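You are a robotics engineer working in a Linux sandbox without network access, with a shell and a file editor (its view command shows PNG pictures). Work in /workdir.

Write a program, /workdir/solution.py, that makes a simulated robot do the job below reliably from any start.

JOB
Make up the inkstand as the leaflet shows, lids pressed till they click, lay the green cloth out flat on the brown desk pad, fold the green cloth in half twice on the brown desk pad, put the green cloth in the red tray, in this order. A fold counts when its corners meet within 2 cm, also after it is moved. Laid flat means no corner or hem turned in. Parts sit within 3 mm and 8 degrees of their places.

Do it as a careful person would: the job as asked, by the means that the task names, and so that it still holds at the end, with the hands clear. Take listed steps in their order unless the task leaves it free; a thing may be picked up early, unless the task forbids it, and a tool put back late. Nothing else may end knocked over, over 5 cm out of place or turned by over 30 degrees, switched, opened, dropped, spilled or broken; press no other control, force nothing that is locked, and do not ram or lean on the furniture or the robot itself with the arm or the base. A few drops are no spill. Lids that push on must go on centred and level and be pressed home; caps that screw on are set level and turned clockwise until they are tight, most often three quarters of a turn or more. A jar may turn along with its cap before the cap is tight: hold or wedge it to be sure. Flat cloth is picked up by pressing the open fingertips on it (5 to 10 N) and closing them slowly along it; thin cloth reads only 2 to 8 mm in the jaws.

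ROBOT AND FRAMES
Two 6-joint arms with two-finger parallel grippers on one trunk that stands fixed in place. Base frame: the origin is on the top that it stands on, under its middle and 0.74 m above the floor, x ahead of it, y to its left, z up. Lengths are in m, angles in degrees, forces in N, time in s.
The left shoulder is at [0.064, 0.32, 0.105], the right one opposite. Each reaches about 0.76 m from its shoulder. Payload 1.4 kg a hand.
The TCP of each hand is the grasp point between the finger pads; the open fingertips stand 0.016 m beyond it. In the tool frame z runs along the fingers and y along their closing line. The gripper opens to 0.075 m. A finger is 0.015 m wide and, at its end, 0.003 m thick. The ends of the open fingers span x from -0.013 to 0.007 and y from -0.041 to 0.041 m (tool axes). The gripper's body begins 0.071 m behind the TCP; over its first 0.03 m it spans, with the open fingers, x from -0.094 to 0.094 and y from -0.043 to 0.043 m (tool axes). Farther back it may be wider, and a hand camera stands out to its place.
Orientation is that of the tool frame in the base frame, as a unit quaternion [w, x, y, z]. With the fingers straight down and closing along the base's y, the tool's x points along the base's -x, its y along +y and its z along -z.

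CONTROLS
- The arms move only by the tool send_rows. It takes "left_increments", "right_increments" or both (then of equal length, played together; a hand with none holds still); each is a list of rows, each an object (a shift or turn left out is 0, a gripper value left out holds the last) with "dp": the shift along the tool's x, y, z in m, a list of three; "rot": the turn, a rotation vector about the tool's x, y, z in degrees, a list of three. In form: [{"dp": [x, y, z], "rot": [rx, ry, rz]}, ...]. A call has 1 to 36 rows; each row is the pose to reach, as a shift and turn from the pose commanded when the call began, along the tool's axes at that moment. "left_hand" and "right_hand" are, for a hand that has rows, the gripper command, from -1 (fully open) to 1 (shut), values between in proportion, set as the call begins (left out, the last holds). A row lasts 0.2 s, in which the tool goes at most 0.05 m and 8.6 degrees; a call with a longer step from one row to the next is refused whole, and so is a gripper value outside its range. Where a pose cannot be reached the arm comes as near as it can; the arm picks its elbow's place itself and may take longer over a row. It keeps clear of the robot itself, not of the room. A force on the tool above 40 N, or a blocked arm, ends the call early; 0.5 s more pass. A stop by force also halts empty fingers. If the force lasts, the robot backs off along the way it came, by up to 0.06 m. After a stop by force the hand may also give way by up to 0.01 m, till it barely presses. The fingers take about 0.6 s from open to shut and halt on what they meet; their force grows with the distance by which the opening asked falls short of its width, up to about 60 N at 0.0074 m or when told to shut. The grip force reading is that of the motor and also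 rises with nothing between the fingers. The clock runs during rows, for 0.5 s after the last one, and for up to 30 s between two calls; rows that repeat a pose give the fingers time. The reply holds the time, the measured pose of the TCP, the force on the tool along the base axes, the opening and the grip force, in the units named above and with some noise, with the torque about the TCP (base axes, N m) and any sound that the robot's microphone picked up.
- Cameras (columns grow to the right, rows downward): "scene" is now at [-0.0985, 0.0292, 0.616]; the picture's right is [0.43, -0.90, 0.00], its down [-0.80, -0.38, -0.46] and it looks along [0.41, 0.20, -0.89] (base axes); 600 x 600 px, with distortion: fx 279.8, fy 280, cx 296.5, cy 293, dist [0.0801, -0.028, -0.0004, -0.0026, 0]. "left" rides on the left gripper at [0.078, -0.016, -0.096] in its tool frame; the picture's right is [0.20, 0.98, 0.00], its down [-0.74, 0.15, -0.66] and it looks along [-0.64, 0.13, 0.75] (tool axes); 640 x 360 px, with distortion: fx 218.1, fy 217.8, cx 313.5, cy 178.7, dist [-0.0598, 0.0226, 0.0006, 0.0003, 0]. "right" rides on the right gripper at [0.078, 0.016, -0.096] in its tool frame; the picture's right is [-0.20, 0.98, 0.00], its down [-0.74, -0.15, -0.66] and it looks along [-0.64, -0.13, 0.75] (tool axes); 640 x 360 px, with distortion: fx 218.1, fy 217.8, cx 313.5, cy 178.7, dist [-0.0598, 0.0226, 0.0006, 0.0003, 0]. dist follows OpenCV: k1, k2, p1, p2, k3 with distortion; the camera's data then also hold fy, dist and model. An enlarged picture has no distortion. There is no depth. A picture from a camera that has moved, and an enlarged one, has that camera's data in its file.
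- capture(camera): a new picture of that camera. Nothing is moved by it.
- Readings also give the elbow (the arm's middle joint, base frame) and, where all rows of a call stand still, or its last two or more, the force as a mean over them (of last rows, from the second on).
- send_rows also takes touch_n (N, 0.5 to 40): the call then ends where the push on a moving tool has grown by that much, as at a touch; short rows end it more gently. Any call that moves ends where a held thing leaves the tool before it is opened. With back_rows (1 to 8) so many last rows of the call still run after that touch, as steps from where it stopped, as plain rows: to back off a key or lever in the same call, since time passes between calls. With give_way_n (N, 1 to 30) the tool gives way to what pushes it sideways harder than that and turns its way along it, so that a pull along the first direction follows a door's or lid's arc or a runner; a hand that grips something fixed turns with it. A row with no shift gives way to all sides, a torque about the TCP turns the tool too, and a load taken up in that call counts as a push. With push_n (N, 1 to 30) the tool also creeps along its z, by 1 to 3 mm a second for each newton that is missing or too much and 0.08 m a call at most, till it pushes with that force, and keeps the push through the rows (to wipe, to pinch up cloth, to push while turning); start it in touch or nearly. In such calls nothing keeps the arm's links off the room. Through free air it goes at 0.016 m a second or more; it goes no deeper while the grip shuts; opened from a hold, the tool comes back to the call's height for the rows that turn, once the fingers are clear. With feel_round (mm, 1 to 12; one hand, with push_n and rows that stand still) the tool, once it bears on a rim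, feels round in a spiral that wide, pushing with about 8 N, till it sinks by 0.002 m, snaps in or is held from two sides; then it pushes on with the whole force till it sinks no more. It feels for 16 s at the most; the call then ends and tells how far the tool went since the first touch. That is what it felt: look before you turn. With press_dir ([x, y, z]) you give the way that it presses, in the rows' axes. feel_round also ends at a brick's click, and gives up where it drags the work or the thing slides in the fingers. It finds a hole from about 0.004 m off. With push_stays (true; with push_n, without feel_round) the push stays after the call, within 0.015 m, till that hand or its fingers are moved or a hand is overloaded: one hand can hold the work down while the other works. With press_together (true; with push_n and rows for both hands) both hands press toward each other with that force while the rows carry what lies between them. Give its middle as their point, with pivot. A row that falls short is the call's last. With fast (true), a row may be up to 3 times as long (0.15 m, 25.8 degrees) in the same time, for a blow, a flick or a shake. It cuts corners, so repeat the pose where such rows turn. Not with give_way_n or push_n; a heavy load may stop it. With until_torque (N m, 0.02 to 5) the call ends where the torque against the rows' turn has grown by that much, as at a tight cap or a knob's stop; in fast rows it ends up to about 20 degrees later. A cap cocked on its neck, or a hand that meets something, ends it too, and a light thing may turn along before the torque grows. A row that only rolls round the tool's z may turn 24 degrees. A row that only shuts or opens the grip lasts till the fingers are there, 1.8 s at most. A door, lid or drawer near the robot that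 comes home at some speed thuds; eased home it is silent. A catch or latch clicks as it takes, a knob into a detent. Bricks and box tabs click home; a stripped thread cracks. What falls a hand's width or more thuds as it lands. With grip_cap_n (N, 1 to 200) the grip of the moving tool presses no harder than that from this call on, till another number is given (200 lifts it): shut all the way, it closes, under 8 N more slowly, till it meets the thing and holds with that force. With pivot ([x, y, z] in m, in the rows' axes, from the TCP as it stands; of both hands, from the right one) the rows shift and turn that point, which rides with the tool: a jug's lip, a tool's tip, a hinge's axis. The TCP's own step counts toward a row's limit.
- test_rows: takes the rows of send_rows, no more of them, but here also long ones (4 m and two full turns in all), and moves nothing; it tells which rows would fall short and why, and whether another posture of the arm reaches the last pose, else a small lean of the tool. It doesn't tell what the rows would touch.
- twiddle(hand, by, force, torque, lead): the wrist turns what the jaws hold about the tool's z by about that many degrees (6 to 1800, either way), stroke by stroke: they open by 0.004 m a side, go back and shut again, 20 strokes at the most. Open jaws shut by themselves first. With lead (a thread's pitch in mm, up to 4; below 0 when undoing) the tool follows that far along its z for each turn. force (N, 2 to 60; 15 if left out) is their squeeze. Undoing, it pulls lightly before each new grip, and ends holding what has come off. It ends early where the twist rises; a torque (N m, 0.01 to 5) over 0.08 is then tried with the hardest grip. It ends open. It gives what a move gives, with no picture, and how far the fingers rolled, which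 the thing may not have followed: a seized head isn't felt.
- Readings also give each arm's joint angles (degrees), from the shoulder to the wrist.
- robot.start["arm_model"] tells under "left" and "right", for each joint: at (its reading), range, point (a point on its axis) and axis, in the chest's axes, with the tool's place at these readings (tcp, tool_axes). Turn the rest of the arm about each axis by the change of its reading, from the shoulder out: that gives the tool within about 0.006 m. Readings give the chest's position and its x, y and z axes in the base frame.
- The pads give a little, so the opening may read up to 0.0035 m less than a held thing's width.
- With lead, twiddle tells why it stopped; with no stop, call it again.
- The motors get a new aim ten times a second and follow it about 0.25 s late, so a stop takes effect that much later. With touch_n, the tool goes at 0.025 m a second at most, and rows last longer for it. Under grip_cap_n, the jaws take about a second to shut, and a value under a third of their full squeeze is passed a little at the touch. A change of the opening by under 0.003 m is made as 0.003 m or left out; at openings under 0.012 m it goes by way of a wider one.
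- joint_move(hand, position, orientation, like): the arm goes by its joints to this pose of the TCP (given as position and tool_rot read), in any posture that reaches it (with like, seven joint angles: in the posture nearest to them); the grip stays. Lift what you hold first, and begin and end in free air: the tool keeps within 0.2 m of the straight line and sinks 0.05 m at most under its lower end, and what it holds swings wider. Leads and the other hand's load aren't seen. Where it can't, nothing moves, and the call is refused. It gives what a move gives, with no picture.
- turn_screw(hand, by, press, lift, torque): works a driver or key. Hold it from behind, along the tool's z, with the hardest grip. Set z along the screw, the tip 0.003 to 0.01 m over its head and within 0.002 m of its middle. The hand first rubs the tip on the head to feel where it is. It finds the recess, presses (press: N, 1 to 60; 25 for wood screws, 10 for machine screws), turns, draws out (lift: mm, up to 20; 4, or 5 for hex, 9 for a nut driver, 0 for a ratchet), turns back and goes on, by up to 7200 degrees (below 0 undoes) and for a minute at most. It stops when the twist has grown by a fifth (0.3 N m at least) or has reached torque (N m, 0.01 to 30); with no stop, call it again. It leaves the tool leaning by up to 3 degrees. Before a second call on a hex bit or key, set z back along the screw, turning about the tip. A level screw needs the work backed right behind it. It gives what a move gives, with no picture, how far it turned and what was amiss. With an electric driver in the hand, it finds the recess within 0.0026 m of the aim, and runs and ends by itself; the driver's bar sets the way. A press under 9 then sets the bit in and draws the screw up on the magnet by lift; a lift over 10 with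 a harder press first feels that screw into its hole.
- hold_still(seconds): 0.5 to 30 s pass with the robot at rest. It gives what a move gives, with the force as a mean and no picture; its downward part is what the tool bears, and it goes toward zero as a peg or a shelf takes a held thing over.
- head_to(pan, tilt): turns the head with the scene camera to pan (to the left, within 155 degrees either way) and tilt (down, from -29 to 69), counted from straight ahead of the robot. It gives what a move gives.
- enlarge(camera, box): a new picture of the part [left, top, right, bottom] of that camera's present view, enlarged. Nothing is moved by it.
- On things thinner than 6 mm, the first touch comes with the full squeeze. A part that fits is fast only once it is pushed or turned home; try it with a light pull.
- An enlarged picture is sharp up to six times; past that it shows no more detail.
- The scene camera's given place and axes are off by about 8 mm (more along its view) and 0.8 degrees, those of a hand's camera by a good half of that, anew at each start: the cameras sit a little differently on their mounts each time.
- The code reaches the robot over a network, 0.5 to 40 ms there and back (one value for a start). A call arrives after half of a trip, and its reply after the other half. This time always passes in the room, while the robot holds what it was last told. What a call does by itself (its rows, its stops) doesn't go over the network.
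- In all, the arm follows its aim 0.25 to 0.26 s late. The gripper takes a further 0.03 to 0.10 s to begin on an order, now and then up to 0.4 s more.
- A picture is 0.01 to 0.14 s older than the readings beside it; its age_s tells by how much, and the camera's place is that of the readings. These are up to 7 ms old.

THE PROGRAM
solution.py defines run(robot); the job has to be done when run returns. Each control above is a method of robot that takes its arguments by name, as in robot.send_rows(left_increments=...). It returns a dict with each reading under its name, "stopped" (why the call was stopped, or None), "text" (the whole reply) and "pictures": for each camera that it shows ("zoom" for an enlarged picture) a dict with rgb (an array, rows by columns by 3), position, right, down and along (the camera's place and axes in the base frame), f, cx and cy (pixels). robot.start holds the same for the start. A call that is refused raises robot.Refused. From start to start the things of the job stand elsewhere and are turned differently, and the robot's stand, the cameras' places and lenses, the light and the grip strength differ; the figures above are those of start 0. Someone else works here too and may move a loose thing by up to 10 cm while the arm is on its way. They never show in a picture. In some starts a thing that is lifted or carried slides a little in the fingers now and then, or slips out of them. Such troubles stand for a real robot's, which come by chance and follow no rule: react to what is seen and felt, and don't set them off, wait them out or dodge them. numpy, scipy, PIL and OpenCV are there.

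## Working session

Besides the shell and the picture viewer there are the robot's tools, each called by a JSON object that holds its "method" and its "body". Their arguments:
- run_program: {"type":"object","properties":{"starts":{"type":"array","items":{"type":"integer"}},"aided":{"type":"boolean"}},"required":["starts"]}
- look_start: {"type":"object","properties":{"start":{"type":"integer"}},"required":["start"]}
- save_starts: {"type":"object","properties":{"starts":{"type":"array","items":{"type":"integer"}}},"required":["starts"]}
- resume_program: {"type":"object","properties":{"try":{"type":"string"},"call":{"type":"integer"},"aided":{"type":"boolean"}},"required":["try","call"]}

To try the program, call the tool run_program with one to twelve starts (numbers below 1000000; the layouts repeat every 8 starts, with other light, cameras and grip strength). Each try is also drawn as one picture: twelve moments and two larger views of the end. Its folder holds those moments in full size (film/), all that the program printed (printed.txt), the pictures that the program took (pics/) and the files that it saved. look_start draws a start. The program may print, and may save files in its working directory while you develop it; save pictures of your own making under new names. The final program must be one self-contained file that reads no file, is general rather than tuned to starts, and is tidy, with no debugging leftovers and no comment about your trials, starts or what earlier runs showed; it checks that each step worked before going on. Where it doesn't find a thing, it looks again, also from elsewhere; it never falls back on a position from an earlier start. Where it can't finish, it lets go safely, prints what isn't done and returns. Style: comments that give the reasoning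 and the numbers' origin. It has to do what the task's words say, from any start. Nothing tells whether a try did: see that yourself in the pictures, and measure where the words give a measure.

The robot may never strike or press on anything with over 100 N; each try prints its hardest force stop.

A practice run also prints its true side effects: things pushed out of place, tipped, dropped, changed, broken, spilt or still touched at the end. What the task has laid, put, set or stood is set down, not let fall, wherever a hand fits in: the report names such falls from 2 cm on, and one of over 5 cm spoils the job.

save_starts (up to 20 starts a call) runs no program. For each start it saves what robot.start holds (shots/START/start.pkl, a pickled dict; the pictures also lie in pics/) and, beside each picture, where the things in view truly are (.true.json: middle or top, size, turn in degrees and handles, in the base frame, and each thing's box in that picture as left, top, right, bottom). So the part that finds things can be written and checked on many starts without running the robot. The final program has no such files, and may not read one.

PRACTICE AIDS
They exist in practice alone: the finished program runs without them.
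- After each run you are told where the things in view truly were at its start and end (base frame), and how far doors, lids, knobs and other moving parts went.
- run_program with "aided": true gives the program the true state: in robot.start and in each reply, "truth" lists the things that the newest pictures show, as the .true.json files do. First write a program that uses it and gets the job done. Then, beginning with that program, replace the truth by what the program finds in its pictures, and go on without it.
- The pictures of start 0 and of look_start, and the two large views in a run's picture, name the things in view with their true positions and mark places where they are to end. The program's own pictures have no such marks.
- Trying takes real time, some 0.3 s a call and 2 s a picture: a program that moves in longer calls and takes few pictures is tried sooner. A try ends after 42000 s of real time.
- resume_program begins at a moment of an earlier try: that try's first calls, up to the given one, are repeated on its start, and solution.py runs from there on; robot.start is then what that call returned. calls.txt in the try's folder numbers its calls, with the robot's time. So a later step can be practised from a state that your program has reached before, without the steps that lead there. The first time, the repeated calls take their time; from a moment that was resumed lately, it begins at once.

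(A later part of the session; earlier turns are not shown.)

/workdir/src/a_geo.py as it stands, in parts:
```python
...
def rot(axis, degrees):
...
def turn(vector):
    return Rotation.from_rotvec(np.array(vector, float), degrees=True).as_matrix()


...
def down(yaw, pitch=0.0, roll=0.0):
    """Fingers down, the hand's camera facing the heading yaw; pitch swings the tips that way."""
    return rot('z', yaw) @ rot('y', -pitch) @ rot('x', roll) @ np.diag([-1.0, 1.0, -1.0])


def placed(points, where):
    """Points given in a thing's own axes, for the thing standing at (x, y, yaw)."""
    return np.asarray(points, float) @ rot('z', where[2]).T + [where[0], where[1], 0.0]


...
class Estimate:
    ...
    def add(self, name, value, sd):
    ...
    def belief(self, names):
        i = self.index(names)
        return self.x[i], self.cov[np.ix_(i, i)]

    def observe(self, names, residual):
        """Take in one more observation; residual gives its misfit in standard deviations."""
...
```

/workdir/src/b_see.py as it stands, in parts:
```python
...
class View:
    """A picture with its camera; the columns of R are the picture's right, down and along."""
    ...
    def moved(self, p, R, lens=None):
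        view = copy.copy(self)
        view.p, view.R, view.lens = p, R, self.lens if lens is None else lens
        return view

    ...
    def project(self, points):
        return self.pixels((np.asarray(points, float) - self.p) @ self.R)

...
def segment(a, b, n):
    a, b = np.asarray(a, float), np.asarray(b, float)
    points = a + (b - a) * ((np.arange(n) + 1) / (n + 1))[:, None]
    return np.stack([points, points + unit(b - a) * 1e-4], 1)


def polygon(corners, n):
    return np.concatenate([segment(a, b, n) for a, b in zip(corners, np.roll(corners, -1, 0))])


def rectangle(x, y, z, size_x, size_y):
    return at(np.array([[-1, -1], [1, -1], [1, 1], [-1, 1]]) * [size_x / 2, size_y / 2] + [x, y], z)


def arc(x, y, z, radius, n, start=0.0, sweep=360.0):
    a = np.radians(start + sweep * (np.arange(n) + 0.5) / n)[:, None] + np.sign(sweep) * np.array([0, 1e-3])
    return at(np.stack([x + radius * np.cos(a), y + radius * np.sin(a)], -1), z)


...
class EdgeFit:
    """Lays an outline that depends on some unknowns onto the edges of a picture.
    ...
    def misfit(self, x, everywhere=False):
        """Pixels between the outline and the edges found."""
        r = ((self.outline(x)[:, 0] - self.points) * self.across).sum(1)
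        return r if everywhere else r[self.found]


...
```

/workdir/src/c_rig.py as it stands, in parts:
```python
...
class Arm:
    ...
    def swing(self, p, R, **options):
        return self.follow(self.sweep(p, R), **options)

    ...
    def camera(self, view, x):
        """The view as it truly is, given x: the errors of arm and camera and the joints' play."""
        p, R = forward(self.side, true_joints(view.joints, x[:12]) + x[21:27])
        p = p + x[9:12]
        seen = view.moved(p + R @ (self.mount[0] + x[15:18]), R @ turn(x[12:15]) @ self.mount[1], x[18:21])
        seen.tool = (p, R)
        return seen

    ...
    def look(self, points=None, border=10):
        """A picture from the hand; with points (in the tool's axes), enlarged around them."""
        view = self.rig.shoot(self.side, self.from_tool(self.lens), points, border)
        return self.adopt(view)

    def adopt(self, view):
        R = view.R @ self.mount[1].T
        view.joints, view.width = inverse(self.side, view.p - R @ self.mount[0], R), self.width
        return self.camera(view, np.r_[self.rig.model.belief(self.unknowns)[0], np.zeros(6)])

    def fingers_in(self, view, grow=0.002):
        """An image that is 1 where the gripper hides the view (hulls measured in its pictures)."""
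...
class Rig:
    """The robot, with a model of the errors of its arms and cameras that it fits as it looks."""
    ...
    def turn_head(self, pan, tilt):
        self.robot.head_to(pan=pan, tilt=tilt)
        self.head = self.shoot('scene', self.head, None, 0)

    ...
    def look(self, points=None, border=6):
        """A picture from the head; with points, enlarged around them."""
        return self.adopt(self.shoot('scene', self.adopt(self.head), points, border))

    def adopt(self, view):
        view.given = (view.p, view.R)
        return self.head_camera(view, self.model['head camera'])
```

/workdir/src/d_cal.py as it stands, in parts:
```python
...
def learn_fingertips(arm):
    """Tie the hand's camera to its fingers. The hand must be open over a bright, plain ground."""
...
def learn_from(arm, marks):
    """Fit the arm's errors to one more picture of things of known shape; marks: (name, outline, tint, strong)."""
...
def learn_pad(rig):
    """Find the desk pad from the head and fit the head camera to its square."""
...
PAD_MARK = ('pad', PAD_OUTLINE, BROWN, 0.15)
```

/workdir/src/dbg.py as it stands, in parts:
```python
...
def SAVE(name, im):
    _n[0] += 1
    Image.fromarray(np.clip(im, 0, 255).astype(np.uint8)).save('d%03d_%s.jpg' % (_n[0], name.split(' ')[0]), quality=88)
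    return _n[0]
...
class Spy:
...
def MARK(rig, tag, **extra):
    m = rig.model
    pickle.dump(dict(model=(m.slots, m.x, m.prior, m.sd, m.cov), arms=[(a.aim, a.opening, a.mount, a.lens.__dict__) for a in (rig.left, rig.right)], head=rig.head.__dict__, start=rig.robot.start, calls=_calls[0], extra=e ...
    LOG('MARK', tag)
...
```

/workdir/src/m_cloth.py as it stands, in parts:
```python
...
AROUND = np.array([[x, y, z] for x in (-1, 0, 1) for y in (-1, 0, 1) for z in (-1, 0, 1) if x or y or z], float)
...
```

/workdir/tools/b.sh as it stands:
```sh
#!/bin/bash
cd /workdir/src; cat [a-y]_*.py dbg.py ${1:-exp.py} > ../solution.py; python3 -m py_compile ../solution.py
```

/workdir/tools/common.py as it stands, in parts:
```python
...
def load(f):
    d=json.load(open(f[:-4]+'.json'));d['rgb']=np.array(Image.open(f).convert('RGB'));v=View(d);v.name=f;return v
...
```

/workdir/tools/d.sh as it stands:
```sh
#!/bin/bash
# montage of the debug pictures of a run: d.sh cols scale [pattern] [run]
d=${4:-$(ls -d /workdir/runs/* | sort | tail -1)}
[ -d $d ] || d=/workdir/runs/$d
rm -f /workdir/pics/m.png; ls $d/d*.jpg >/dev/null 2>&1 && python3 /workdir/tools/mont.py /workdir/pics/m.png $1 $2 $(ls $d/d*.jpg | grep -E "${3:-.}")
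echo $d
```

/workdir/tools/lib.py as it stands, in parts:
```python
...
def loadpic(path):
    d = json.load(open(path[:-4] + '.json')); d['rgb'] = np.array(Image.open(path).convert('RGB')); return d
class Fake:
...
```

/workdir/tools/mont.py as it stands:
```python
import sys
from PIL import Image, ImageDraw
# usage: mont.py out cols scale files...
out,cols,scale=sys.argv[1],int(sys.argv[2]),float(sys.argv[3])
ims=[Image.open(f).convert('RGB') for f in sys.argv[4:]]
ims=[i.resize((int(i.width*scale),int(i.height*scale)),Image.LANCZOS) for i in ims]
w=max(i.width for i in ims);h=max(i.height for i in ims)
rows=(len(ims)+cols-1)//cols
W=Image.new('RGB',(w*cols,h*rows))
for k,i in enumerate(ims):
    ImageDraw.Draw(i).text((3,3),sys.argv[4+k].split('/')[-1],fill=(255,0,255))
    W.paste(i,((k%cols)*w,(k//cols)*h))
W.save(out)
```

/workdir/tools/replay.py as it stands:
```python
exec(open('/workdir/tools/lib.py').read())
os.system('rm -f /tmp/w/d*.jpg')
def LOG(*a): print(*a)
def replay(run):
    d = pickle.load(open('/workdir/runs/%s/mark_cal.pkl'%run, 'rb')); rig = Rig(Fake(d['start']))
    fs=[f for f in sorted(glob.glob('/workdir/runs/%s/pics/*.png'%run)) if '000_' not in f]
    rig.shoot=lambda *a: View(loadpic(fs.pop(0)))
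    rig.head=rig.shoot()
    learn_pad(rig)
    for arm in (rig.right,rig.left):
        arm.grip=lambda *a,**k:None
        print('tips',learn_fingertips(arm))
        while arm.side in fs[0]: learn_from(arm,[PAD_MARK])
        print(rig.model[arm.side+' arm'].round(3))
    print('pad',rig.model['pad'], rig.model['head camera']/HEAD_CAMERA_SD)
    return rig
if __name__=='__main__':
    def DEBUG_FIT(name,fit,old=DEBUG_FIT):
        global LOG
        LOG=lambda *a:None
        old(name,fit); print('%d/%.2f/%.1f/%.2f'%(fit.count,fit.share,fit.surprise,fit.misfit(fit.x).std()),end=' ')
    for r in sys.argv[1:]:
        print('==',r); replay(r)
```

View /workdir/pics/m.png

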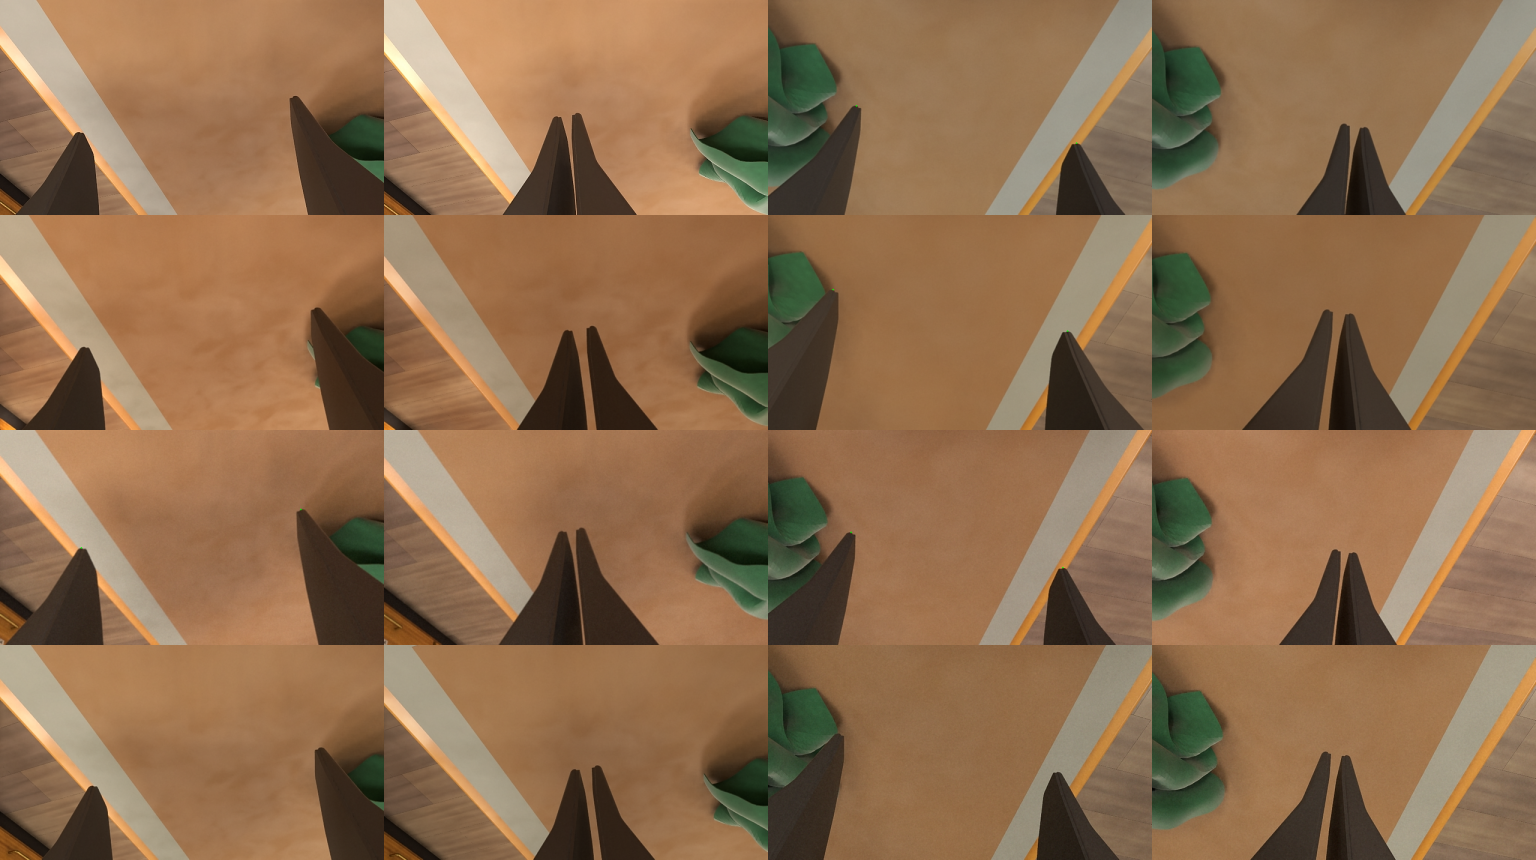

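```bash
cd /workdir; ls runs/009_start0/pics/*.png | xargs -n1 basename | tr '\n' ' '; python3 - <<'E'
import json,glob
for f in sorted(glob.glob('/workdir/runs/009_start0/pics/*.json')):
    d=json.load(open(f))
    if 'position' in d: print(f[-14:-5],[round(v,2) for v in d['position']],int(d['f']),end=' | ')
d=json.load(open('/workdir/shots/0/pics/000_scene.true.json'))
for t in (d if isinstance(d,list) else d['things']): print({k:v for k,v in t.items() if k!='box'})
E
```

```text
000_left.png 000_right.png 000_scene.png 002_left.png 003_zoom.png 006_left.png 007_zoom.png 009_left.png 011_left.png 012_zoom.png 014_left.png 017_left.png 019_left.png 021_left.png 024_left.png 026_left.png 029_left.png 031_left.png 033_left.png 036_left.png 037_zoom.png 039_left.png 042_left.png 044_left.png 046_left.png 047_zoom.png 049_left.png 050_zoom.png 053_left.png 054_zoom.png 056_left.png 057_zoom.png 059_left.png 060_zoom.png 063_left.png 064_zoom.png 066_left.png 067_zoom.png 069_left.png 073_zoom.png 075_zoom.png 077_zoom.png 084_scene.png 085_zoom.png 087_zoom.png 090_zoom.png 091_zoom.png 092_zoom.png /000_left [0.01, 0.63, 0.23] 218 | 000_right [0.32, -0.28, 0.23] 218 | 000_scene [-0.1, 0.03, 0.62] 279 | /002_left [0.12, 0.54, 0.25] 218 | /003_zoom [0.12, 0.54, 0.25] 418 | /006_left [0.13, 0.47, 0.22] 218 | /007_zoom [0.13, 0.47, 0.22] 418 | /009_left [0.13, 0.41, 0.2] 218 | /011_left [0.13, 0.42, 0.16] 218 | /012_zoom [0.13, 0.42, 0.16] 418 | /014_left [0.13, 0.51, 0.16] 218 | /017_left [0.13, 0.57, 0.16] 218 | /019_left [0.13, 0.5, 0.16] 218 | /021_left [0.13, 0.54, 0.2] 218 | /024_left [0.15, 0.54, 0.2] 218 | /026_left [0.15, 0.57, 0.22] 218 | /029_left [0.16, 0.52, 0.19] 218 | /031_left [0.09, 0.52, 0.2] 218 | /033_left [0.1, 0.51, 0.2] 218 | /036_left [0.06, 0.42, 0.18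] 218 | /037_zoom [0.06, 0.42, 0.18] 418 | /039_left [0.06, 0.53, 0.22] 218 | /042_left [0.13, 0.47, 0.22] 218 | /044_left [0.2, 0.53, 0.24] 218 | /046_left [0.29, 0.56, 0.2] 218 | /047_zoom [0.29, 0.56, 0.2] 418 | /049_left [0.36, 0.54, 0.19] 218 | /050_zoom [0.36, 0.54, 0.19] 418 | /053_left [0.33, 0.52, 0.2] 218 | /054_zoom [0.33, 0.52, 0.2] 418 | /056_left [0.24, 0.5, 0.24] 218 | /057_zoom [0.24, 0.5, 0.24] 418 | /059_left [0.21, 0.52, 0.25] 218 | /060_zoom [0.21, 0.52, 0.25] 418 | /063_left [0.12, 0.5, 0.25] 218 | /064_zoom [0.12, 0.5, 0.25] 418 | /066_left [0.12, 0.5, 0.2] 218 | /067_zoom [0.12, 0.5, 0.2] 418 | /069_left [0.12, 0.55, 0.25] 218 | /073_zoom [0.11, 0.6, 0.17] 649 | /075_zoom [0.11, 0.6, 0.17] 649 | /077_zoom [0.11, 0.6, 0.17] 649 | 084_scene [-0.1, 0.03, 0.62] 279 | /085_zoom [-0.1, 0.03, 0.62] 1410 | /087_zoom [-0.1, 0.03, 0.62] 1410 | /090_zoom [-0.1, 0.03, 0.62] 1410 | /091_zoom [-0.1, 0.03, 0.62] 1070 | /092_zoom [-0.1, 0.03, 0.62] 1713 | {'name': 'inkstand base', 'centre': [0.11, 0.538, 0.015], 'size': [0.236, 0.08, 0.03], 'yaw': 94.0, 'tilt': 0, 'foot_top_z': [0.0, 0.03]}
{'name': 'inkwell', 'centre': [0.278, 0.631, 0.027], 'size': [0.038, 0.038, 0.043], 'yaw': 97.0, 'tilt': 0, 'foot_top_z': [0.005, 0.048]}
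{'name': 'pen socket', 'centre': [0.375, 0.525, 0.022], 'size': [0.02, 0.02, 0.034], 'yaw': 92.0, 'tilt': 0, 'foot_top_z': [0.005, 0.039]}
{'name': 'desk pen', 'centre': [0.355, 0.474, 0.066], 'size': [0.012, 0.012, 0.122], 'yaw': 92.0, 'tilt': 0, 'foot_top_z': [0.005, 0.127]}
{'name': 'inkwell', 'centre': [0.35, 0.634, 0.027], 'size': [0.038, 0.038, 0.043], 'yaw': 88.0, 'tilt': 0, 'foot_top_z': [0.005, 0.048]}
{'name': 'pen socket', 'centre': [0.259, 0.522, 0.022], 'size': [0.02, 0.02, 0.034], 'yaw': 92.0, 'tilt': 0, 'foot_top_z': [0.005, 0.039]}
{'name': 'desk pen', 'centre': [0.283, 0.471, 0.066], 'size': [0.012, 0.012, 0.122], 'yaw': 92.0, 'tilt': 0, 'foot_top_z': [0.005, 0.127]}
{'name': 'sand shaker', 'centre': [0.317, 0.524, 0.028], 'size': [0.024, 0.024, 0.045], 'yaw': 92.0, 'tilt': 0, 'foot_top_z': [0.005, 0.05]}
{'name': 'inkwell lid', 'centre': [0.351, 0.574, 0.015], 'size': [0.028, 0.028, 0.019], 'yaw': 92.0, 'tilt': 0, 'foot_top_z': [0.005, 0.024]}
{'name': 'inkwell lid', 'centre': [0.279, 0.571, 0.015], 'size': [0.028, 0.028, 0.019], 'yaw': 92.0, 'tilt': 0, 'foot_top_z': [0.005, 0.024]}
{'name': 'green cloth', 'centre': [0.185, 0.217, 0.025], 'corners': [[0.128, 0.3, 0.001], [0.128, 0.157, 0.008], [0.276, 0.157, 0.006], [0.256, 0.236, 0.001]], 'top_z': 0.092, 'own_corners': [[0.276, 0.157, 0.006], [0.256, 0.236, 0.001], [0.128, 0.3, 0.001], [0.152, 0.144, 0.001]], 'lies_open': 0.18}
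{'name': 'brown desk pad', 'top': [0.2, 0.215, 0.0], 'size': [0.42, 0.42], 'yaw': 90.0}
{'name': 'red tray inside', 'top': [0.235, -0.137, 0.005], 'size': [0.226, 0.226], 'yaw': 90.0}
{'name': 'inkstand leaflet', 'centre': [-0.139, 0.569, 0.133], 'size': [0.42, 0.193, 0.265], 'yaw': 78.0, 'tilt': 0, 'foot_top_z': [0.0, 0.265]}
{'name': 'red tray', 'centre': [0.235, -0.137, 0.011], 'size': [0.24, 0.24, 0.022], 'yaw': 90.0, 'tilt': 0, 'foot_top_z': [0.0, 0.022]}
{'name': 'inkstand parts tray', 'centre': [0.316, 0.558, 0.019], 'size': [0.23, 0.19, 0.037], 'yaw': 92.0, 'tilt': 0, 'foot_top_z': [0.0, 0.037]}
```

```bash
cd /workdir && p=runs/009_start0/pics; python3 tools/mont.py pics/m.png 3 0.9 $p/{007,012,037,047,050,054,057,060,064}_zoom.png; python3 tools/mont.py pics/m2.png 3 0.9 $p/{085,087,090}_zoom.png
```

```text
(no output)
```

View /workdir/pics/m.png

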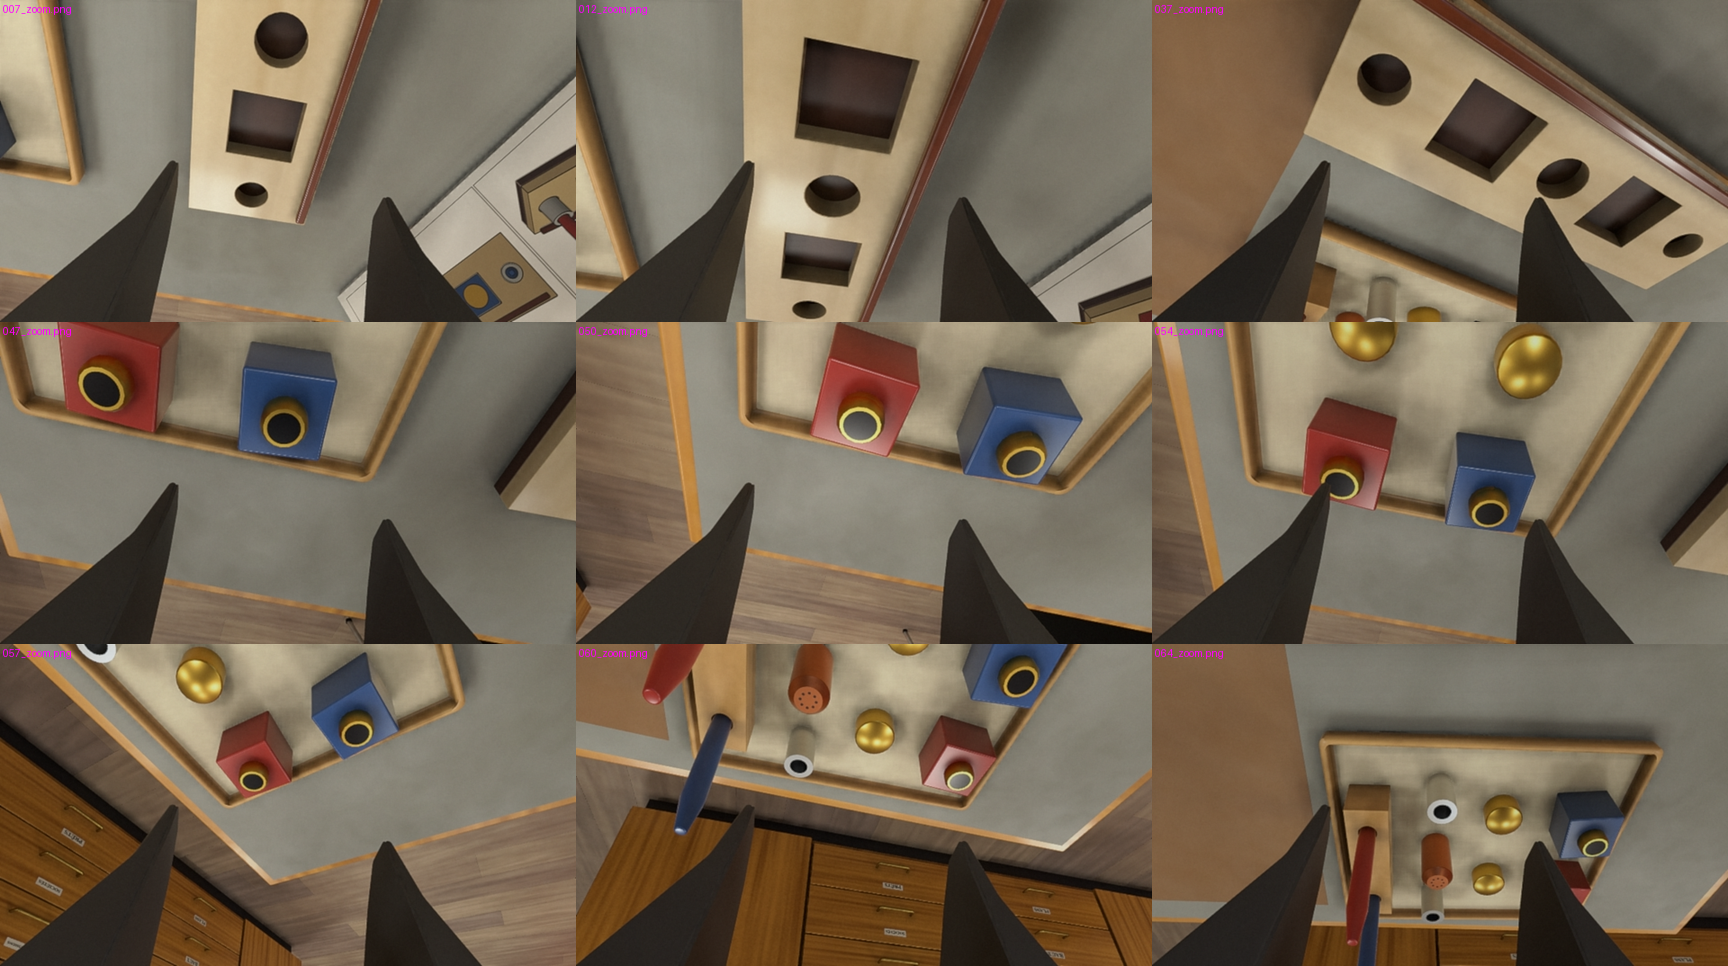

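View /workdir/pics/m2.png

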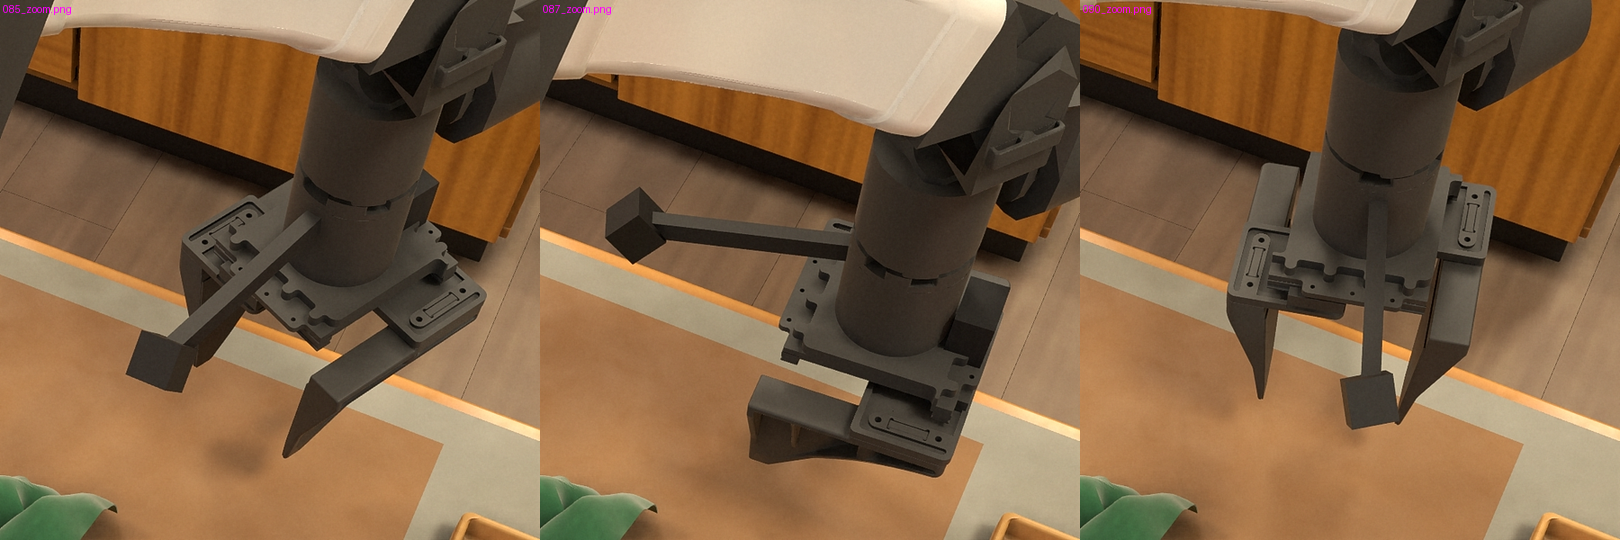

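```bash
cd /workdir && cat > src/f_ink.py <<'E'


# ------------------------------------------------------- inkstand: shapes

# All sizes were measured in calibrated pictures. The base's x runs along it, its rail is at +y.
BASE_TOP, BASE_SIZE = 0.024, (0.236, 0.080)
BASE_OUTLINE = np.concatenate(
    [segment([-0.118, -0.04, BASE_TOP], [0.118, -0.04, BASE_TOP], 60), arc(0, 0, BASE_TOP, 0.0128, 24, 0, -360),
     segment([0.118, -0.04, BASE_TOP], [0.118, 0.02, BASE_TOP], 16),
     segment([-0.118, 0.02, BASE_TOP], [-0.118, -0.04, BASE_TOP], 16)]
    + [polygon(rectangle(x, 0, BASE_TOP, 0.0396, 0.0396)[::-1], 10) for x in (-0.048, 0.048)]
    + [arc(x, 0, BASE_TOP, 0.0108, 24, 0, -360) for x in (-0.098, 0.098)])
PALE_WOOD = np.array([0.8, 0.6, -1.0])  # brighter and yellower than both the holes and the desk
BASE_MARK = ('base', BASE_OUTLINE, PALE_WOOD, 0.25)
E
cat > tools/ds.py <<'E'
exec(open('/workdir/tools/lib.py').read())
os.system('rm -f /tmp/w/d*.jpg')
def LOG(*a): pass
def truth(st):
    d=json.load(open('/workdir/shots/%d/pics/000_scene.true.json'%st)); return d if isinstance(d,list) else d['things']
def DEBUG_FIT(name,fit,old=DEBUG_FIT):
    old(name,fit); print('%d/%.2f/%.1f/%.2f'%(fit.count,fit.share,fit.surprise,fit.misfit(fit.x).std() if fit.count else 0),end=' ')
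out={}
for st in (0,1,3,4):
    rig=Rig(Fake(pickle.load(open('/workdir/shots/%d/start.pkl'%st,'rb')))); L=rig.left
    T=truth(st); b=[t for t in T if t['name']=='inkstand base'][0]
    rig.model.add('base',[*b['centre'][:2],b['yaw']],[0.0003,0.0003,0.3]); rig.model.add('pad',[0.2,0.215,0],[0.0003,0.0003,0.01])
    fs=[f for f in sorted(glob.glob('/workdir/runs/009_start%d/pics/*.png'%st)) if 'scene' not in f and 'right' not in f]
    vs=[View(loadpic(f)) for f in fs]; keep=[]
    tips=[v for v in vs if 600<v.f[0]<700]; L.grip=lambda *a,**k:None
    q=[tips[0],tips[2]]; rig.shoot=lambda *a:q.pop(0); print(learn_fingertips(L))
    for f,v in zip(fs,vs):
        if v.p[2]>0.5 or v.f[0]>600: continue
        if v.f[0]<300:
            rig.shoot=lambda *a:v
            learn_from(L,[BASE_MARK,PAD_MARK]); play=list(rig.model.slots)[-1]
        keep.append((f,v,play))
    V=[]
    for f,v,play in keep:
        w=L.camera(L.adopt(v),rig.model.belief(L.unknowns+[play])[0]); w.hid=L.fingers_in(w).astype(np.uint8); w.rgb=w.rgb.astype(np.uint8); w.name=f[-12:-4]; V.append(w.__dict__)
    out[st]=(V,T); print('\n',rig.model['left arm'],rig.model['left camera'])
pickle.dump(out,open('/tmp/ds.pkl','wb'))
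E
time python3 tools/ds.py
```

```text
True
216/0.91/1.7/0.19 44/0.72/0.9/0.19 102/1.00/1.6/0.19 0/0.00/0.0/0.00 168/1.00/1.7/0.18 0/0.00/0.0/0.00 210/1.00/1.9/0.18 0/0.00/0.0/0.00 196/1.00/2.7/0.21 0/0.00/0.0/0.00 128/1.00/2.1/0.20 0/0.00/0.0/0.00 81/1.00/1.1/0.21 0/0.00/0.0/0.00 114/1.00/1.8/0.17 0/0.00/0.0/0.00 136/0.99/1.8/0.22 0/0.00/0.0/0.00 145/0.99/2.1/0.21 21/0.95/4.7/0.12 195/0.95/3.8/0.25 6/0.14/0.1/0.38 112/1.00/1.7/0.21 0/0.00/0.0/0.00 132/1.00/1.6/0.17 0/0.00/0.0/0.00 152/1.00/1.4/0.18 0/0.00/0.0/0.00 204/0.99/1.7/0.19 31/0.82/1.9/0.18 233/0.95/2.0/0.18 53/0.82/2.5/0.10 170/1.00/1.0/0.18 0/0.00/0.0/0.00 84/0.80/1.1/0.26 0/0.00/0.0/0.00 94/0.75/1.9/0.23 0/0.00/0.0/0.00 65/0.77/1.1/0.23 0/0.00/0.0/0.00 106/0.71/1.6/0.24 0/0.00/0.0/0.00 26/0.67/3.1/0.19 0/0.00/0.0/0.00 0/0.00/0.0/0.00 50/0.94/1.1/0.06 110/0.95/1.6/0.12 64/0.90/2.1/0.10 128/0.97/2.2/0.16 47/0.90/0.6/0.09 100/0.97/0.5/0.08 70/1.00/1.4/0.09 
 [ 0.1844  0.2703  0.4317 -3.0402 -0.1451  2.7019  0.1778  0.2143  0.6408 -0.0109  0.002   0.0035] [-0.0984 -0.3141 -0.2085  0.0045 -0.004   0.0037 -0.0063  0.0012 -0.002 ]
True
200/0.88/0.7/0.27 43/0.84/2.1/0.13 120/1.00/2.6/0.24 0/0.00/0.0/0.00 190/1.00/1.6/0.25 0/0.00/0.0/0.00 238/0.98/2.1/0.26 0/0.00/0.0/0.00 211/0.95/3.2/0.27 0/0.00/0.0/0.00 133/0.99/1.9/0.26 0/0.00/0.0/0.00 95/1.00/1.7/0.30 0/0.00/0.0/0.00 126/1.00/2.8/0.26 0/0.00/0.0/0.00 133/0.95/2.0/0.31 0/0.00/0.0/0.00 148/0.97/2.0/0.30 27/1.00/6.2/0.26 138/0.88/2.4/0.37 0/0.00/0.0/0.00 114/0.97/1.9/0.25 0/0.00/0.0/0.00 150/1.00/1.9/0.25 0/0.00/0.0/0.00 142/1.00/1.8/0.22 0/0.00/0.0/0.00 192/0.99/2.4/0.27 0/0.00/0.0/0.00 231/0.95/2.6/0.25 41/1.00/2.9/0.10 191/1.00/0.9/0.29 0/0.00/0.0/0.00 99/0.83/1.7/0.36 0/0.00/0.0/0.00 102/0.74/1.9/0.36 0/0.00/0.0/0.00 85/0.77/3.2/0.29 0/0.00/0.0/0.00 116/0.69/2.0/0.32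 0/0.00/0.0/0.00 38/0.69/1.2/0.30 0/0.00/0.0/0.00 0/0.00/0.0/0.00 48/1.00/1.2/0.09 106/1.00/1.9/0.11 57/0.95/2.9/0.23 107/1.01/1.9/0.13 42/0.84/2.0/0.10 104/1.01/1.2/0.20 57/1.00/1.1/0.07 
 [ 0.2149  0.3702  0.3801 -0.9134 -0.1327  0.3668  0.2839 -0.4029  0.7819 -0.0045  0.002   0.0026] [-0.5062 -0.1039 -0.2002 -0.007   0.0031  0.0034 -0.0096 -0.0006  0.0037]
True
243/1.00/2.0/0.26 55/0.93/0.3/0.08 106/0.99/2.3/0.21 0/0.00/0.0/0.00 176/1.00/1.8/0.24 0/0.00/0.0/0.00 233/0.95/3.6/0.27 0/0.00/0.0/0.00 216/0.98/2.2/0.24 0/0.00/0.0/0.00 141/0.98/2.0/0.26 0/0.00/0.0/0.00 87/0.96/1.9/0.32 0/0.00/0.0/0.00 123/1.00/1.6/0.23 0/0.00/0.0/0.00 135/0.96/1.7/0.30 0/0.00/0.0/0.00 148/1.00/2.5/0.27 0/0.00/0.0/0.00 222/1.00/3.1/0.26 41/0.56/1.5/0.19 131/0.99/1.4/0.27 0/0.00/0.0/0.00 131/1.00/2.5/0.22 0/0.00/0.0/0.00 164/0.99/1.4/0.23 0/0.00/0.0/0.00 231/1.00/3.5/0.25 46/1.00/2.5/0.14 242/0.99/2.3/0.26 53/0.91/0.4/0.10 177/1.00/1.1/0.24 0/0.00/0.0/0.00 90/0.84/1.6/0.37 0/0.00/0.0/0.00 96/0.73/2.1/0.29 0/0.00/0.0/0.00 53/0.69/1.3/0.32 0/0.00/0.0/0.00 117/0.75/2.0/0.34 0/0.00/0.0/0.00 11/0.85/3.2/0.24 0/0.00/0.0/0.00 0/0.00/0.0/0.00 60/1.00/2.1/0.07 79/1.00/1.7/0.08 68/0.94/1.0/0.13 90/0.99/1.6/0.14 53/0.93/1.1/0.10 68/1.00/1.6/0.14 76/1.00/1.1/0.08 
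 [ 0.4665  0.3991  0.1664 -4.6844  0.6348  0.7307  0.313   0.6354  0.3201 -0.0209  0.0003  0.0026] [ 0.0458  0.2623  0.1415  0.0061  0.0002 -0.0027 -0.0074  0.0025 -0.0007]
True
226/0.95/1.2/0.25 50/0.82/1.1/0.13 147/1.00/2.5/0.23 0/0.00/0.0/0.00 225/1.00/1.5/0.23 0/0.00/0.0/0.00 239/0.98/1.7/0.29 43/0.90/5.5/0.15 225/0.92/2.7/0.37 0/0.00/0.0/0.00 172/0.99/2.7/0.23 0/0.00/0.0/0.00 118/1.00/1.8/0.22 0/0.00/0.0/0.00 149/1.00/2.2/0.22 0/0.00/0.0/0.00 178/1.00/2.5/0.25 0/0.00/0.0/0.00 195/0.86/3.2/0.31 36/1.00/3.9/0.25 203/0.99/2.6/0.30 1/0.02/0.2/0.00 131/0.94/1.9/0.28 0/0.00/0.0/0.00 183/0.99/2.5/0.25 0/0.00/0.0/0.00 142/1.00/3.5/0.21 0/0.00/0.0/0.00 199/0.99/5.9/0.25 40/1.00/1.3/0.12 232/1.00/4.4/0.24 50/0.91/1.5/0.17 223/0.99/0.5/0.24 0/0.00/0.0/0.00 115/0.82/2.4/0.26 0/0.00/0.0/0.00 125/0.77/3.5/0.27 0/0.00/0.0/0.00 90/0.73/2.4/0.31 0/0.00/0.0/0.00 148/0.78/2.6/0.26 0/0.00/0.0/0.00 55/0.76/2.5/0.33 0/0.00/0.0/0.00 0/0.00/0.0/0.00 39/0.61/1.1/0.11 105/1.00/2.6/0.18 47/0.67/4.3/0.21 105/1.00/3.0/0.16 44/0.69/4.6/0.15 107/1.00/2.4/0.21 47/0.81/1.3/0.10 
 [ 0.8925  1.0261  0.5666  0.4052  2.3365  0.0679  0.181  -0.5599  1.0971  0.003  -0.0031  0.0006] [ 0.0644  0.6727 -0.6176  0.001  -0.002   0.0003 -0.0117  0.0035 -0.0076]
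real	0m56.972s
user	1m34.390s
sys	0m0.610s
```

```bash
cd /workdir && cat > tools/dsl.py <<'E'
exec(open('/workdir/tools/lib.py').read())
from scipy.optimize import least_squares
def mk(d):
    v=View.__new__(View); v.__dict__=d; v.rgb=v.rgb.astype(np.float32); v.hid=v.hid.astype(np.float32); return v
DS={st:([mk(d) for d in V],T) for st,(V,T) in pickle.load(open('/tmp/ds.pkl','rb')).items()}
E
cat > /tmp/t1.py <<'E'
exec(open('/workdir/tools/dsl.py').read())
groups=[('front',60),('mid',24),('e+',16),('e-',16)]+[('s%d'%k,10) for k in range(8)]+[('r-',24),('r+',24)]
gi=np.concatenate([[k]*n for k,(_,n) in enumerate(groups)])
print([g for g,_ in groups])
for tint in (PALE_WOOD,np.array([1,1,-1.]),np.array([.4,.4,.2])):
 print(tint)
 for st,(V,T) in DS.items():
  b=[t for t in T if t['name']=='inkstand base'][0]; w=[*b['centre'][:2],b['yaw']]
  for zoom in (0,1):
    Rr=[]
    for v in V:
        if (v.f[0]>300)!=zoom or int(v.name[:3])>44: continue
        E=placed(BASE_OUTLINE,w)
        fit=EdgeFit(v,lambda x:v.moved(v.p+x[3:],v.R@turn(x[:3])).project(E),np.zeros(6),np.diag([.5]*3+[.002]*3)**2,tint,v.hid,0.25)
        Rr.append(np.where(fit.found,fit.misfit(fit.x,True),np.nan))
    Rr=np.array(Rr); print(st,zoom,np.array([np.nanmean(Rr[:,gi==k]) for k in range(len(groups))]).round(2),np.nanstd(Rr).round(2))
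E
python3 /tmp/t1.py 2>/dev/null
```

```text
['front', 'mid', 'e+', 'e-', 's0', 's1', 's2', 's3', 's4', 's5', 's6', 's7', 'r-', 'r+']
[ 0.8  0.6 -1. ]
0 0 [0.01 0.26 0.   0.21 0.09 0.12 0.11 0.04 0.11 0.04 0.1  0.1  0.31 0.33] 0.19
0 1 [ 0.    0.17 -0.05  0.14 -0.04  0.01 -0.    0.02  0.04  0.04  0.14  0.01  0.29  0.27] 0.17
1 0 [0.03 0.39 0.04 0.34 0.27 0.06 0.13 0.01 0.17 0.06 0.28 0.12 0.33 0.42] 0.27
1 1 [ 0.06  0.26 -0.05  0.19  0.08 -0.09  0.23 -0.07  0.06  0.07  0.37  0.08  0.33  0.3 ] 0.23
3 0 [ 0.02  0.26  0.01  0.07  0.05 -0.08  0.07 -0.08  0.04  0.01  0.03 -0.07  0.25  0.33] 0.26
3 1 [ 0.01  0.2  -0.05 -0.03  0.07 -0.14  0.01 -0.1   0.18  0.08  0.05  0.02  0.27  0.27] 0.23
4 0 [ 0.09  0.31  0.01 -0.02  0.02  0.19  0.2   0.08  0.09  0.09  0.26  0.13  0.31  0.38] 0.26
4 1 [ 0.08  0.22 -0.08  0.08  0.15  0.08  0.12  0.03  0.1   0.04  0.25  0.02  0.01  0.32] 0.27
[ 1.  1. -1.]
0 0 [-0.01  0.12 -0.06 -0.03 -0.    0.04 -0.03 -0.05  0.02 -0.06 -0.01  0.03  0.13  0.16] 0.13
0 1 [-0.04  0.01 -0.14  0.01 -0.12 -0.04 -0.19 -0.04 -0.06 -0.05 -0.06 -0.1   0.07  0.07] 0.12
1 0 [ 0.01  0.15 -0.08 -0.03  0.02  0.02 -0.05 -0.07 -0.05 -0.06 -0.01  0.01  0.13  0.17] 0.16
1 1 [ 0.01 -0.04 -0.18 -0.23 -0.12 -0.18 -0.17 -0.21 -0.13 -0.08 -0.07 -0.2  -0.05  0.02] 0.16
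3 0 [-0.02  0.08 -0.08  0.04 -0.    0.   -0.09 -0.09 -0.03 -0.08 -0.08 -0.04  0.1   0.12] 0.15
3 1 [-0.04 -0.05 -0.15 -0.19 -0.11 -0.12 -0.22 -0.08 -0.09 -0.08 -0.21 -0.14 -0.01  0.03] 0.12
4 0 [ 0.09  0.23 -0.05 -0.06  0.01  0.12  0.16  0.    0.01  0.    0.14  0.07  0.25  0.28] 0.19
4 1 [ 0.1   0.13 -0.14 -0.23 -0.07  0.02  0.04 -0.1   0.01 -0.06  0.07 -0.01  0.07  0.17] 0.18
[0.4 0.4 0.2]
0 0 [-0.03  0.09 -0.08 -0.07 -0.03  0.02 -0.07 -0.08 -0.01 -0.08 -0.04  0.    0.08  0.11] 0.12
0 1 [-0.05 -0.04 -0.16 -0.04 -0.12 -0.06 -0.25 -0.05 -0.1  -0.08 -0.14 -0.13  0.01  0.  ] 0.13
1 0 [-0.    0.09 -0.12 -0.08 -0.02  0.02 -0.07 -0.08 -0.1  -0.11 -0.07 -0.03  0.08  0.09] 0.14
1 1 [-0.01 -0.12 -0.22 -0.26 -0.12 -0.2  -0.24 -0.24 -0.18 -0.13 -0.16 -0.27 -0.1  -0.05] 0.17
3 0 [-0.02  0.05 -0.09 -0.15 -0.04  0.01 -0.11 -0.15 -0.05 -0.1  -0.11 -0.03  0.04  0.07] 0.12
3 1 [-0.05 -0.09 -0.16 -0.23 -0.13 -0.13 -0.27 -0.08 -0.15 -0.11 -0.26 -0.17 -0.05 -0.02] 0.13
4 0 [ 0.07  0.19 -0.08 -0.07  0.    0.1   0.14 -0.02 -0.02 -0.03  0.08  0.05  0.23  0.23] 0.17
4 1 [ 0.06  0.07 -0.17 -0.22 -0.09 -0.03 -0.02 -0.13 -0.03 -0.1  -0.01 -0.04  0.06  0.11] 0.17
```

```bash
cd /workdir && python3 - <<'E'
s=open('src/a_geo.py').read()
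s=s.replace('''for the thing standing at (x, y, yaw)."""
    return np.asarray(points, float) @ rot('z', where[2]).T + [where[0], where[1], 0.0]''','''for the thing standing at (x, y, yaw) or (x, y, yaw, z)."""
    return np.asarray(points, float) @ rot('z', where[2]).T + [where[0], where[1], sum(where[3:])]''')
open('src/a_geo.py','w').write(s)
E
sed -i 's/PALE_WOOD = np.array(\[0.8, 0.6, -1.0\])/PALE_WOOD = np.array([0.8, 0.7, -0.5])/' src/f_ink.py
sed -i "s/b\['yaw'\]\],\[0.0003,0.0003,0.3\])/b['yaw'],0],[0.0003,0.0003,0.3,0.003])/; s/print('\\\\n',rig.model\['left arm'\]/print('\\\\n',rig.model['base'],rig.model['left arm']/" tools/ds.py; python3 tools/ds.py | grep '\['
```

```text
 [ 0.1101  0.5382 93.6391  0.0002] [ 0.2071  0.3338  0.4409 -3.2192 -0.1577  2.7165  0.0148  0.0395  0.7945 -0.0115  0.0013  0.0039] [ 0.0064 -0.3062 -0.153   0.0048 -0.0037  0.0036 -0.0055  0.0011 -0.0032]
 [ 0.1132  0.5593 86.2297  0.0002] [ 0.1516  0.4684  0.0398 -0.9496 -0.1741  0.2424  0.1356 -0.2169  0.7683 -0.0049  0.0002  0.0008] [-0.3405  0.1525 -0.2166 -0.0061  0.0036  0.0027 -0.0067  0.0015 -0.0028]
 [  0.0924   0.5509 105.091   -0.0001] [ 0.5     0.604   0.1702 -4.9685  0.5788  0.7021  0.0625  0.3797  0.4508 -0.0215 -0.0008  0.0032] [ 0.0486  0.2646  0.1118  0.0067  0.0001 -0.0029 -0.006   0.0022 -0.0034]
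 [ 0.0975  0.565  79.1974  0.0001] [ 0.7496  1.0219  0.2704  0.5874  2.1726 -0.0629  0.0771 -0.301   1.0767  0.0028 -0.0037 -0.0004] [ 0.0596  0.7011 -0.5911  0.001  -0.0019  0.0001 -0.0109  0.0036 -0.0069]
```

```bash
cd /workdir && cp src/exp.py src/exp_cloth.txt && cat > src/exp.py <<'E'
def main(robot):
    rig = Rig(Spy(robot)); L, R = rig.left, rig.right
    T = {k: list(v) for k, v in TRUTH.items()}
    rig.turn_head(30, 60); learn_pad(rig)
    rig.model.observe(['pad'], lambda x: (x - [0.2, 0.215, 0]) / [1e-4, 1e-4, 0.01])
    b = T['inkstand base'][0]; rig.model.add('base', [*b['centre'][:2], b['yaw']], [0.01, 0.01, 2])
    L.swing([0.16, 0.58, 0.20], down(70, 30)); SAVE('s', L.look().rgb)
    L.swing([0.33, 0.58, 0.21], down(45, 35)); SAVE('s', L.look().rgb)
    L.swing([0.36, 0.33, 0.20], down(0, 25)); learn_from(L, [PAD_MARK])
    L.swing([0.32, 0.31, 0.05], down(0)); LOG(learn_fingertips(L))
    for p, o in [([0.33, 0.28, 0.13], (-85, 0)), ([0.31, 0.12, 0.14], (-45, 5)), ([0.18, 0.10, 0.15], (-100, 10))]:
        L.swing(p, down(*o)); learn_from(L, [PAD_MARK])
    L.swing([0.30, 0.33, 0.20], down(20, 25))
    for p, o in [([0.17, 0.52, 0.19], (60, 25)), ([0.11, 0.55, 0.08], (90, 0)), ([0.12, 0.57, 0.10], (30, 0)), ([0.12, 0.53, 0.10], (140, 0)), ([0.11, 0.64, 0.09], (90, 15))]:
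        L.swing(p, down(*o)); learn_from(L, [BASE_MARK])
    LOG(rig.model['base'], rig.model['left arm'], rig.model['left camera'])
    MARK(rig, 'cal', T=T)
    V = []
    for p, o in [([0.19, 0.62, 0.06], (75, 20)), ([0.19, 0.50, 0.06], (90, 0)), ([0.34, 0.63, 0.17], (50, 40))]:
        if p[0] > 0.3: L.swing([0.2, 0.55, 0.19], down(70, 30))
        L.swing(p, down(*o))
        for name in ('inkwell', 'pen socket', 'desk pen', 'sand shaker', 'inkwell lid'):
            t = min(T[name], key=lambda t: t['centre'][0]); P, Rr = L.pose
            v = L.look((np.array(t['centre']) + AROUND * np.array(t['size']) / 2 - P) @ Rr, 3); SAVE('z', v.rgb); V.append((t, v.__dict__))
    pickle.dump(V, open('views.pkl', 'wb'))
E
tools/b.sh
```

```text
(no output)
```

{"method": "run_program", "body": {"starts": [0], "aided": true}}

```text
start 0: the program ran to its end; ended at 52 s after 52 calls; force stops 0; side effects: none; picture: runs/043_start0/film.png
truly, at the start (base frame, m): inkstand base middle [0.11, 0.538, 0.015], turned 94.0 degrees; inkwell middle [0.278, 0.631, 0.027], turned 97.0 degrees; pen socket middle [0.375, 0.525, 0.022], turned 92.0 degrees; desk pen middle [0.355, 0.474, 0.066], turned 92.0 degrees; inkwell middle [0.35, 0.634, 0.027], turned 88.0 degrees; pen socket middle [0.259, 0.522, 0.022], turned 92.0 degrees; desk pen middle [0.283, 0.471, 0.066], turned 92.0 degrees; sand shaker middle [0.317, 0.524, 0.028], turned 92.0 degrees; inkwell lid middle [0.351, 0.574, 0.015], turned 92.0 degrees; inkwell lid middle [0.279, 0.571, 0.015], turned 92.0 degrees; green cloth middle [0.185, 0.217, 0.025], its own corners [[0.276, 0.157, 0.006], [0.256, 0.236, 0.001], [0.128, 0.3, 0.001], [0.152, 0.144, 0.001]], 18% lying open; brown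 desk pad top [0.2, 0.215, 0.0], turned 90.0 degrees; red tray inside top [0.235, -0.137, 0.005], turned 90.0 degrees; inkstand leaflet middle [-0.139, 0.569, 0.133], turned 78.0 degrees; red tray middle [0.235, -0.137, 0.011], turned 90.0 degrees; inkstand parts tray middle [0.316, 0.558, 0.019], turned 92.0 degrees
truly, at the end (base frame, m): inkstand base middle [0.11, 0.538, 0.015], turned 94.0 degrees; inkwell middle [0.278, 0.631, 0.027], turned 97.0 degrees; pen socket middle [0.375, 0.525, 0.022], turned 92.0 degrees; desk pen middle [0.355, 0.474, 0.066], turned 92.0 degrees; inkwell middle [0.35, 0.634, 0.027], turned 88.0 degrees; pen socket middle [0.259, 0.522, 0.022], turned 92.0 degrees; desk pen middle [0.283, 0.471, 0.066], turned 92.0 degrees; sand shaker middle [0.317, 0.524, 0.028], turned 92.0 degrees; inkwell lid middle [0.351, 0.574, 0.015], turned 92.0 degrees; green cloth middle [0.185, 0.217, 0.025], its own corners [[0.276, 0.157, 0.006], [0.256, 0.236, 0.001], [0.128, 0.3, 0.001], [0.152, 0.144, 0.001]], 18% lying open; brown desk pad top [0.2, 0.215, 0.0], turned 90.0 degrees; red tray inside top [0.235, -0.137, 0.005], turned 90.0 degrees; inkstand parts tray middle [0.316, 0.558, 0.019], turned 92.0 degrees; red tray middle [0.235, -0.137, 0.011], turned 90.0 degrees
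```

```bash
cd /workdir && d=$(tools/d.sh 5 0.55 '_z|_s.jpg'); cut -c1-250 $d/log.txt
```

```text
[4 1s] fit 1 pad 0.81 n 245 share 0.88 surprise 0.9 rms 0.05
[10 10s] fit 4 learn pad n 43 share 1.00 surprise 1.2 rms 0.06
[16 16s] True
[18 20s] fit 5 learn pad n 112 share 0.88 surprise 1.1 rms 0.08
[20 22s] fit 6 learn pad n 92 share 0.96 surprise 1.3 rms 0.05
[22 25s] fit 7 learn pad n 105 share 0.88 surprise 1.2 rms 0.09
[25 32s] fit 8 learn base n 141 share 1.00 surprise 1.2 rms 0.13
[27 34s] fit 9 learn base n 192 share 1.00 surprise 2.1 rms 0.11
[29 37s] fit 10 learn base n 199 share 1.01 surprise 2.4 rms 0.11
[31 42s] fit 11 learn base n 197 share 1.00 surprise 2.1 rms 0.12
[33 44s] fit 12 learn base n 92 share 0.99 surprise 2.4 rms 0.10
[33 44s] [ 0.1099  0.5376 93.388 ] [-0.1883 -0.1424  0.2616 -2.633  -0.1906  2.2448  0.4846 -0.24    0.205  -0.0098  0.0019  0.0004] [-0.1024 -0.2655 -0.125   0.0047 -0.0038  0.0034 -0.0047  0.0021 -0.0017]
[33 44s] MARK cal
```

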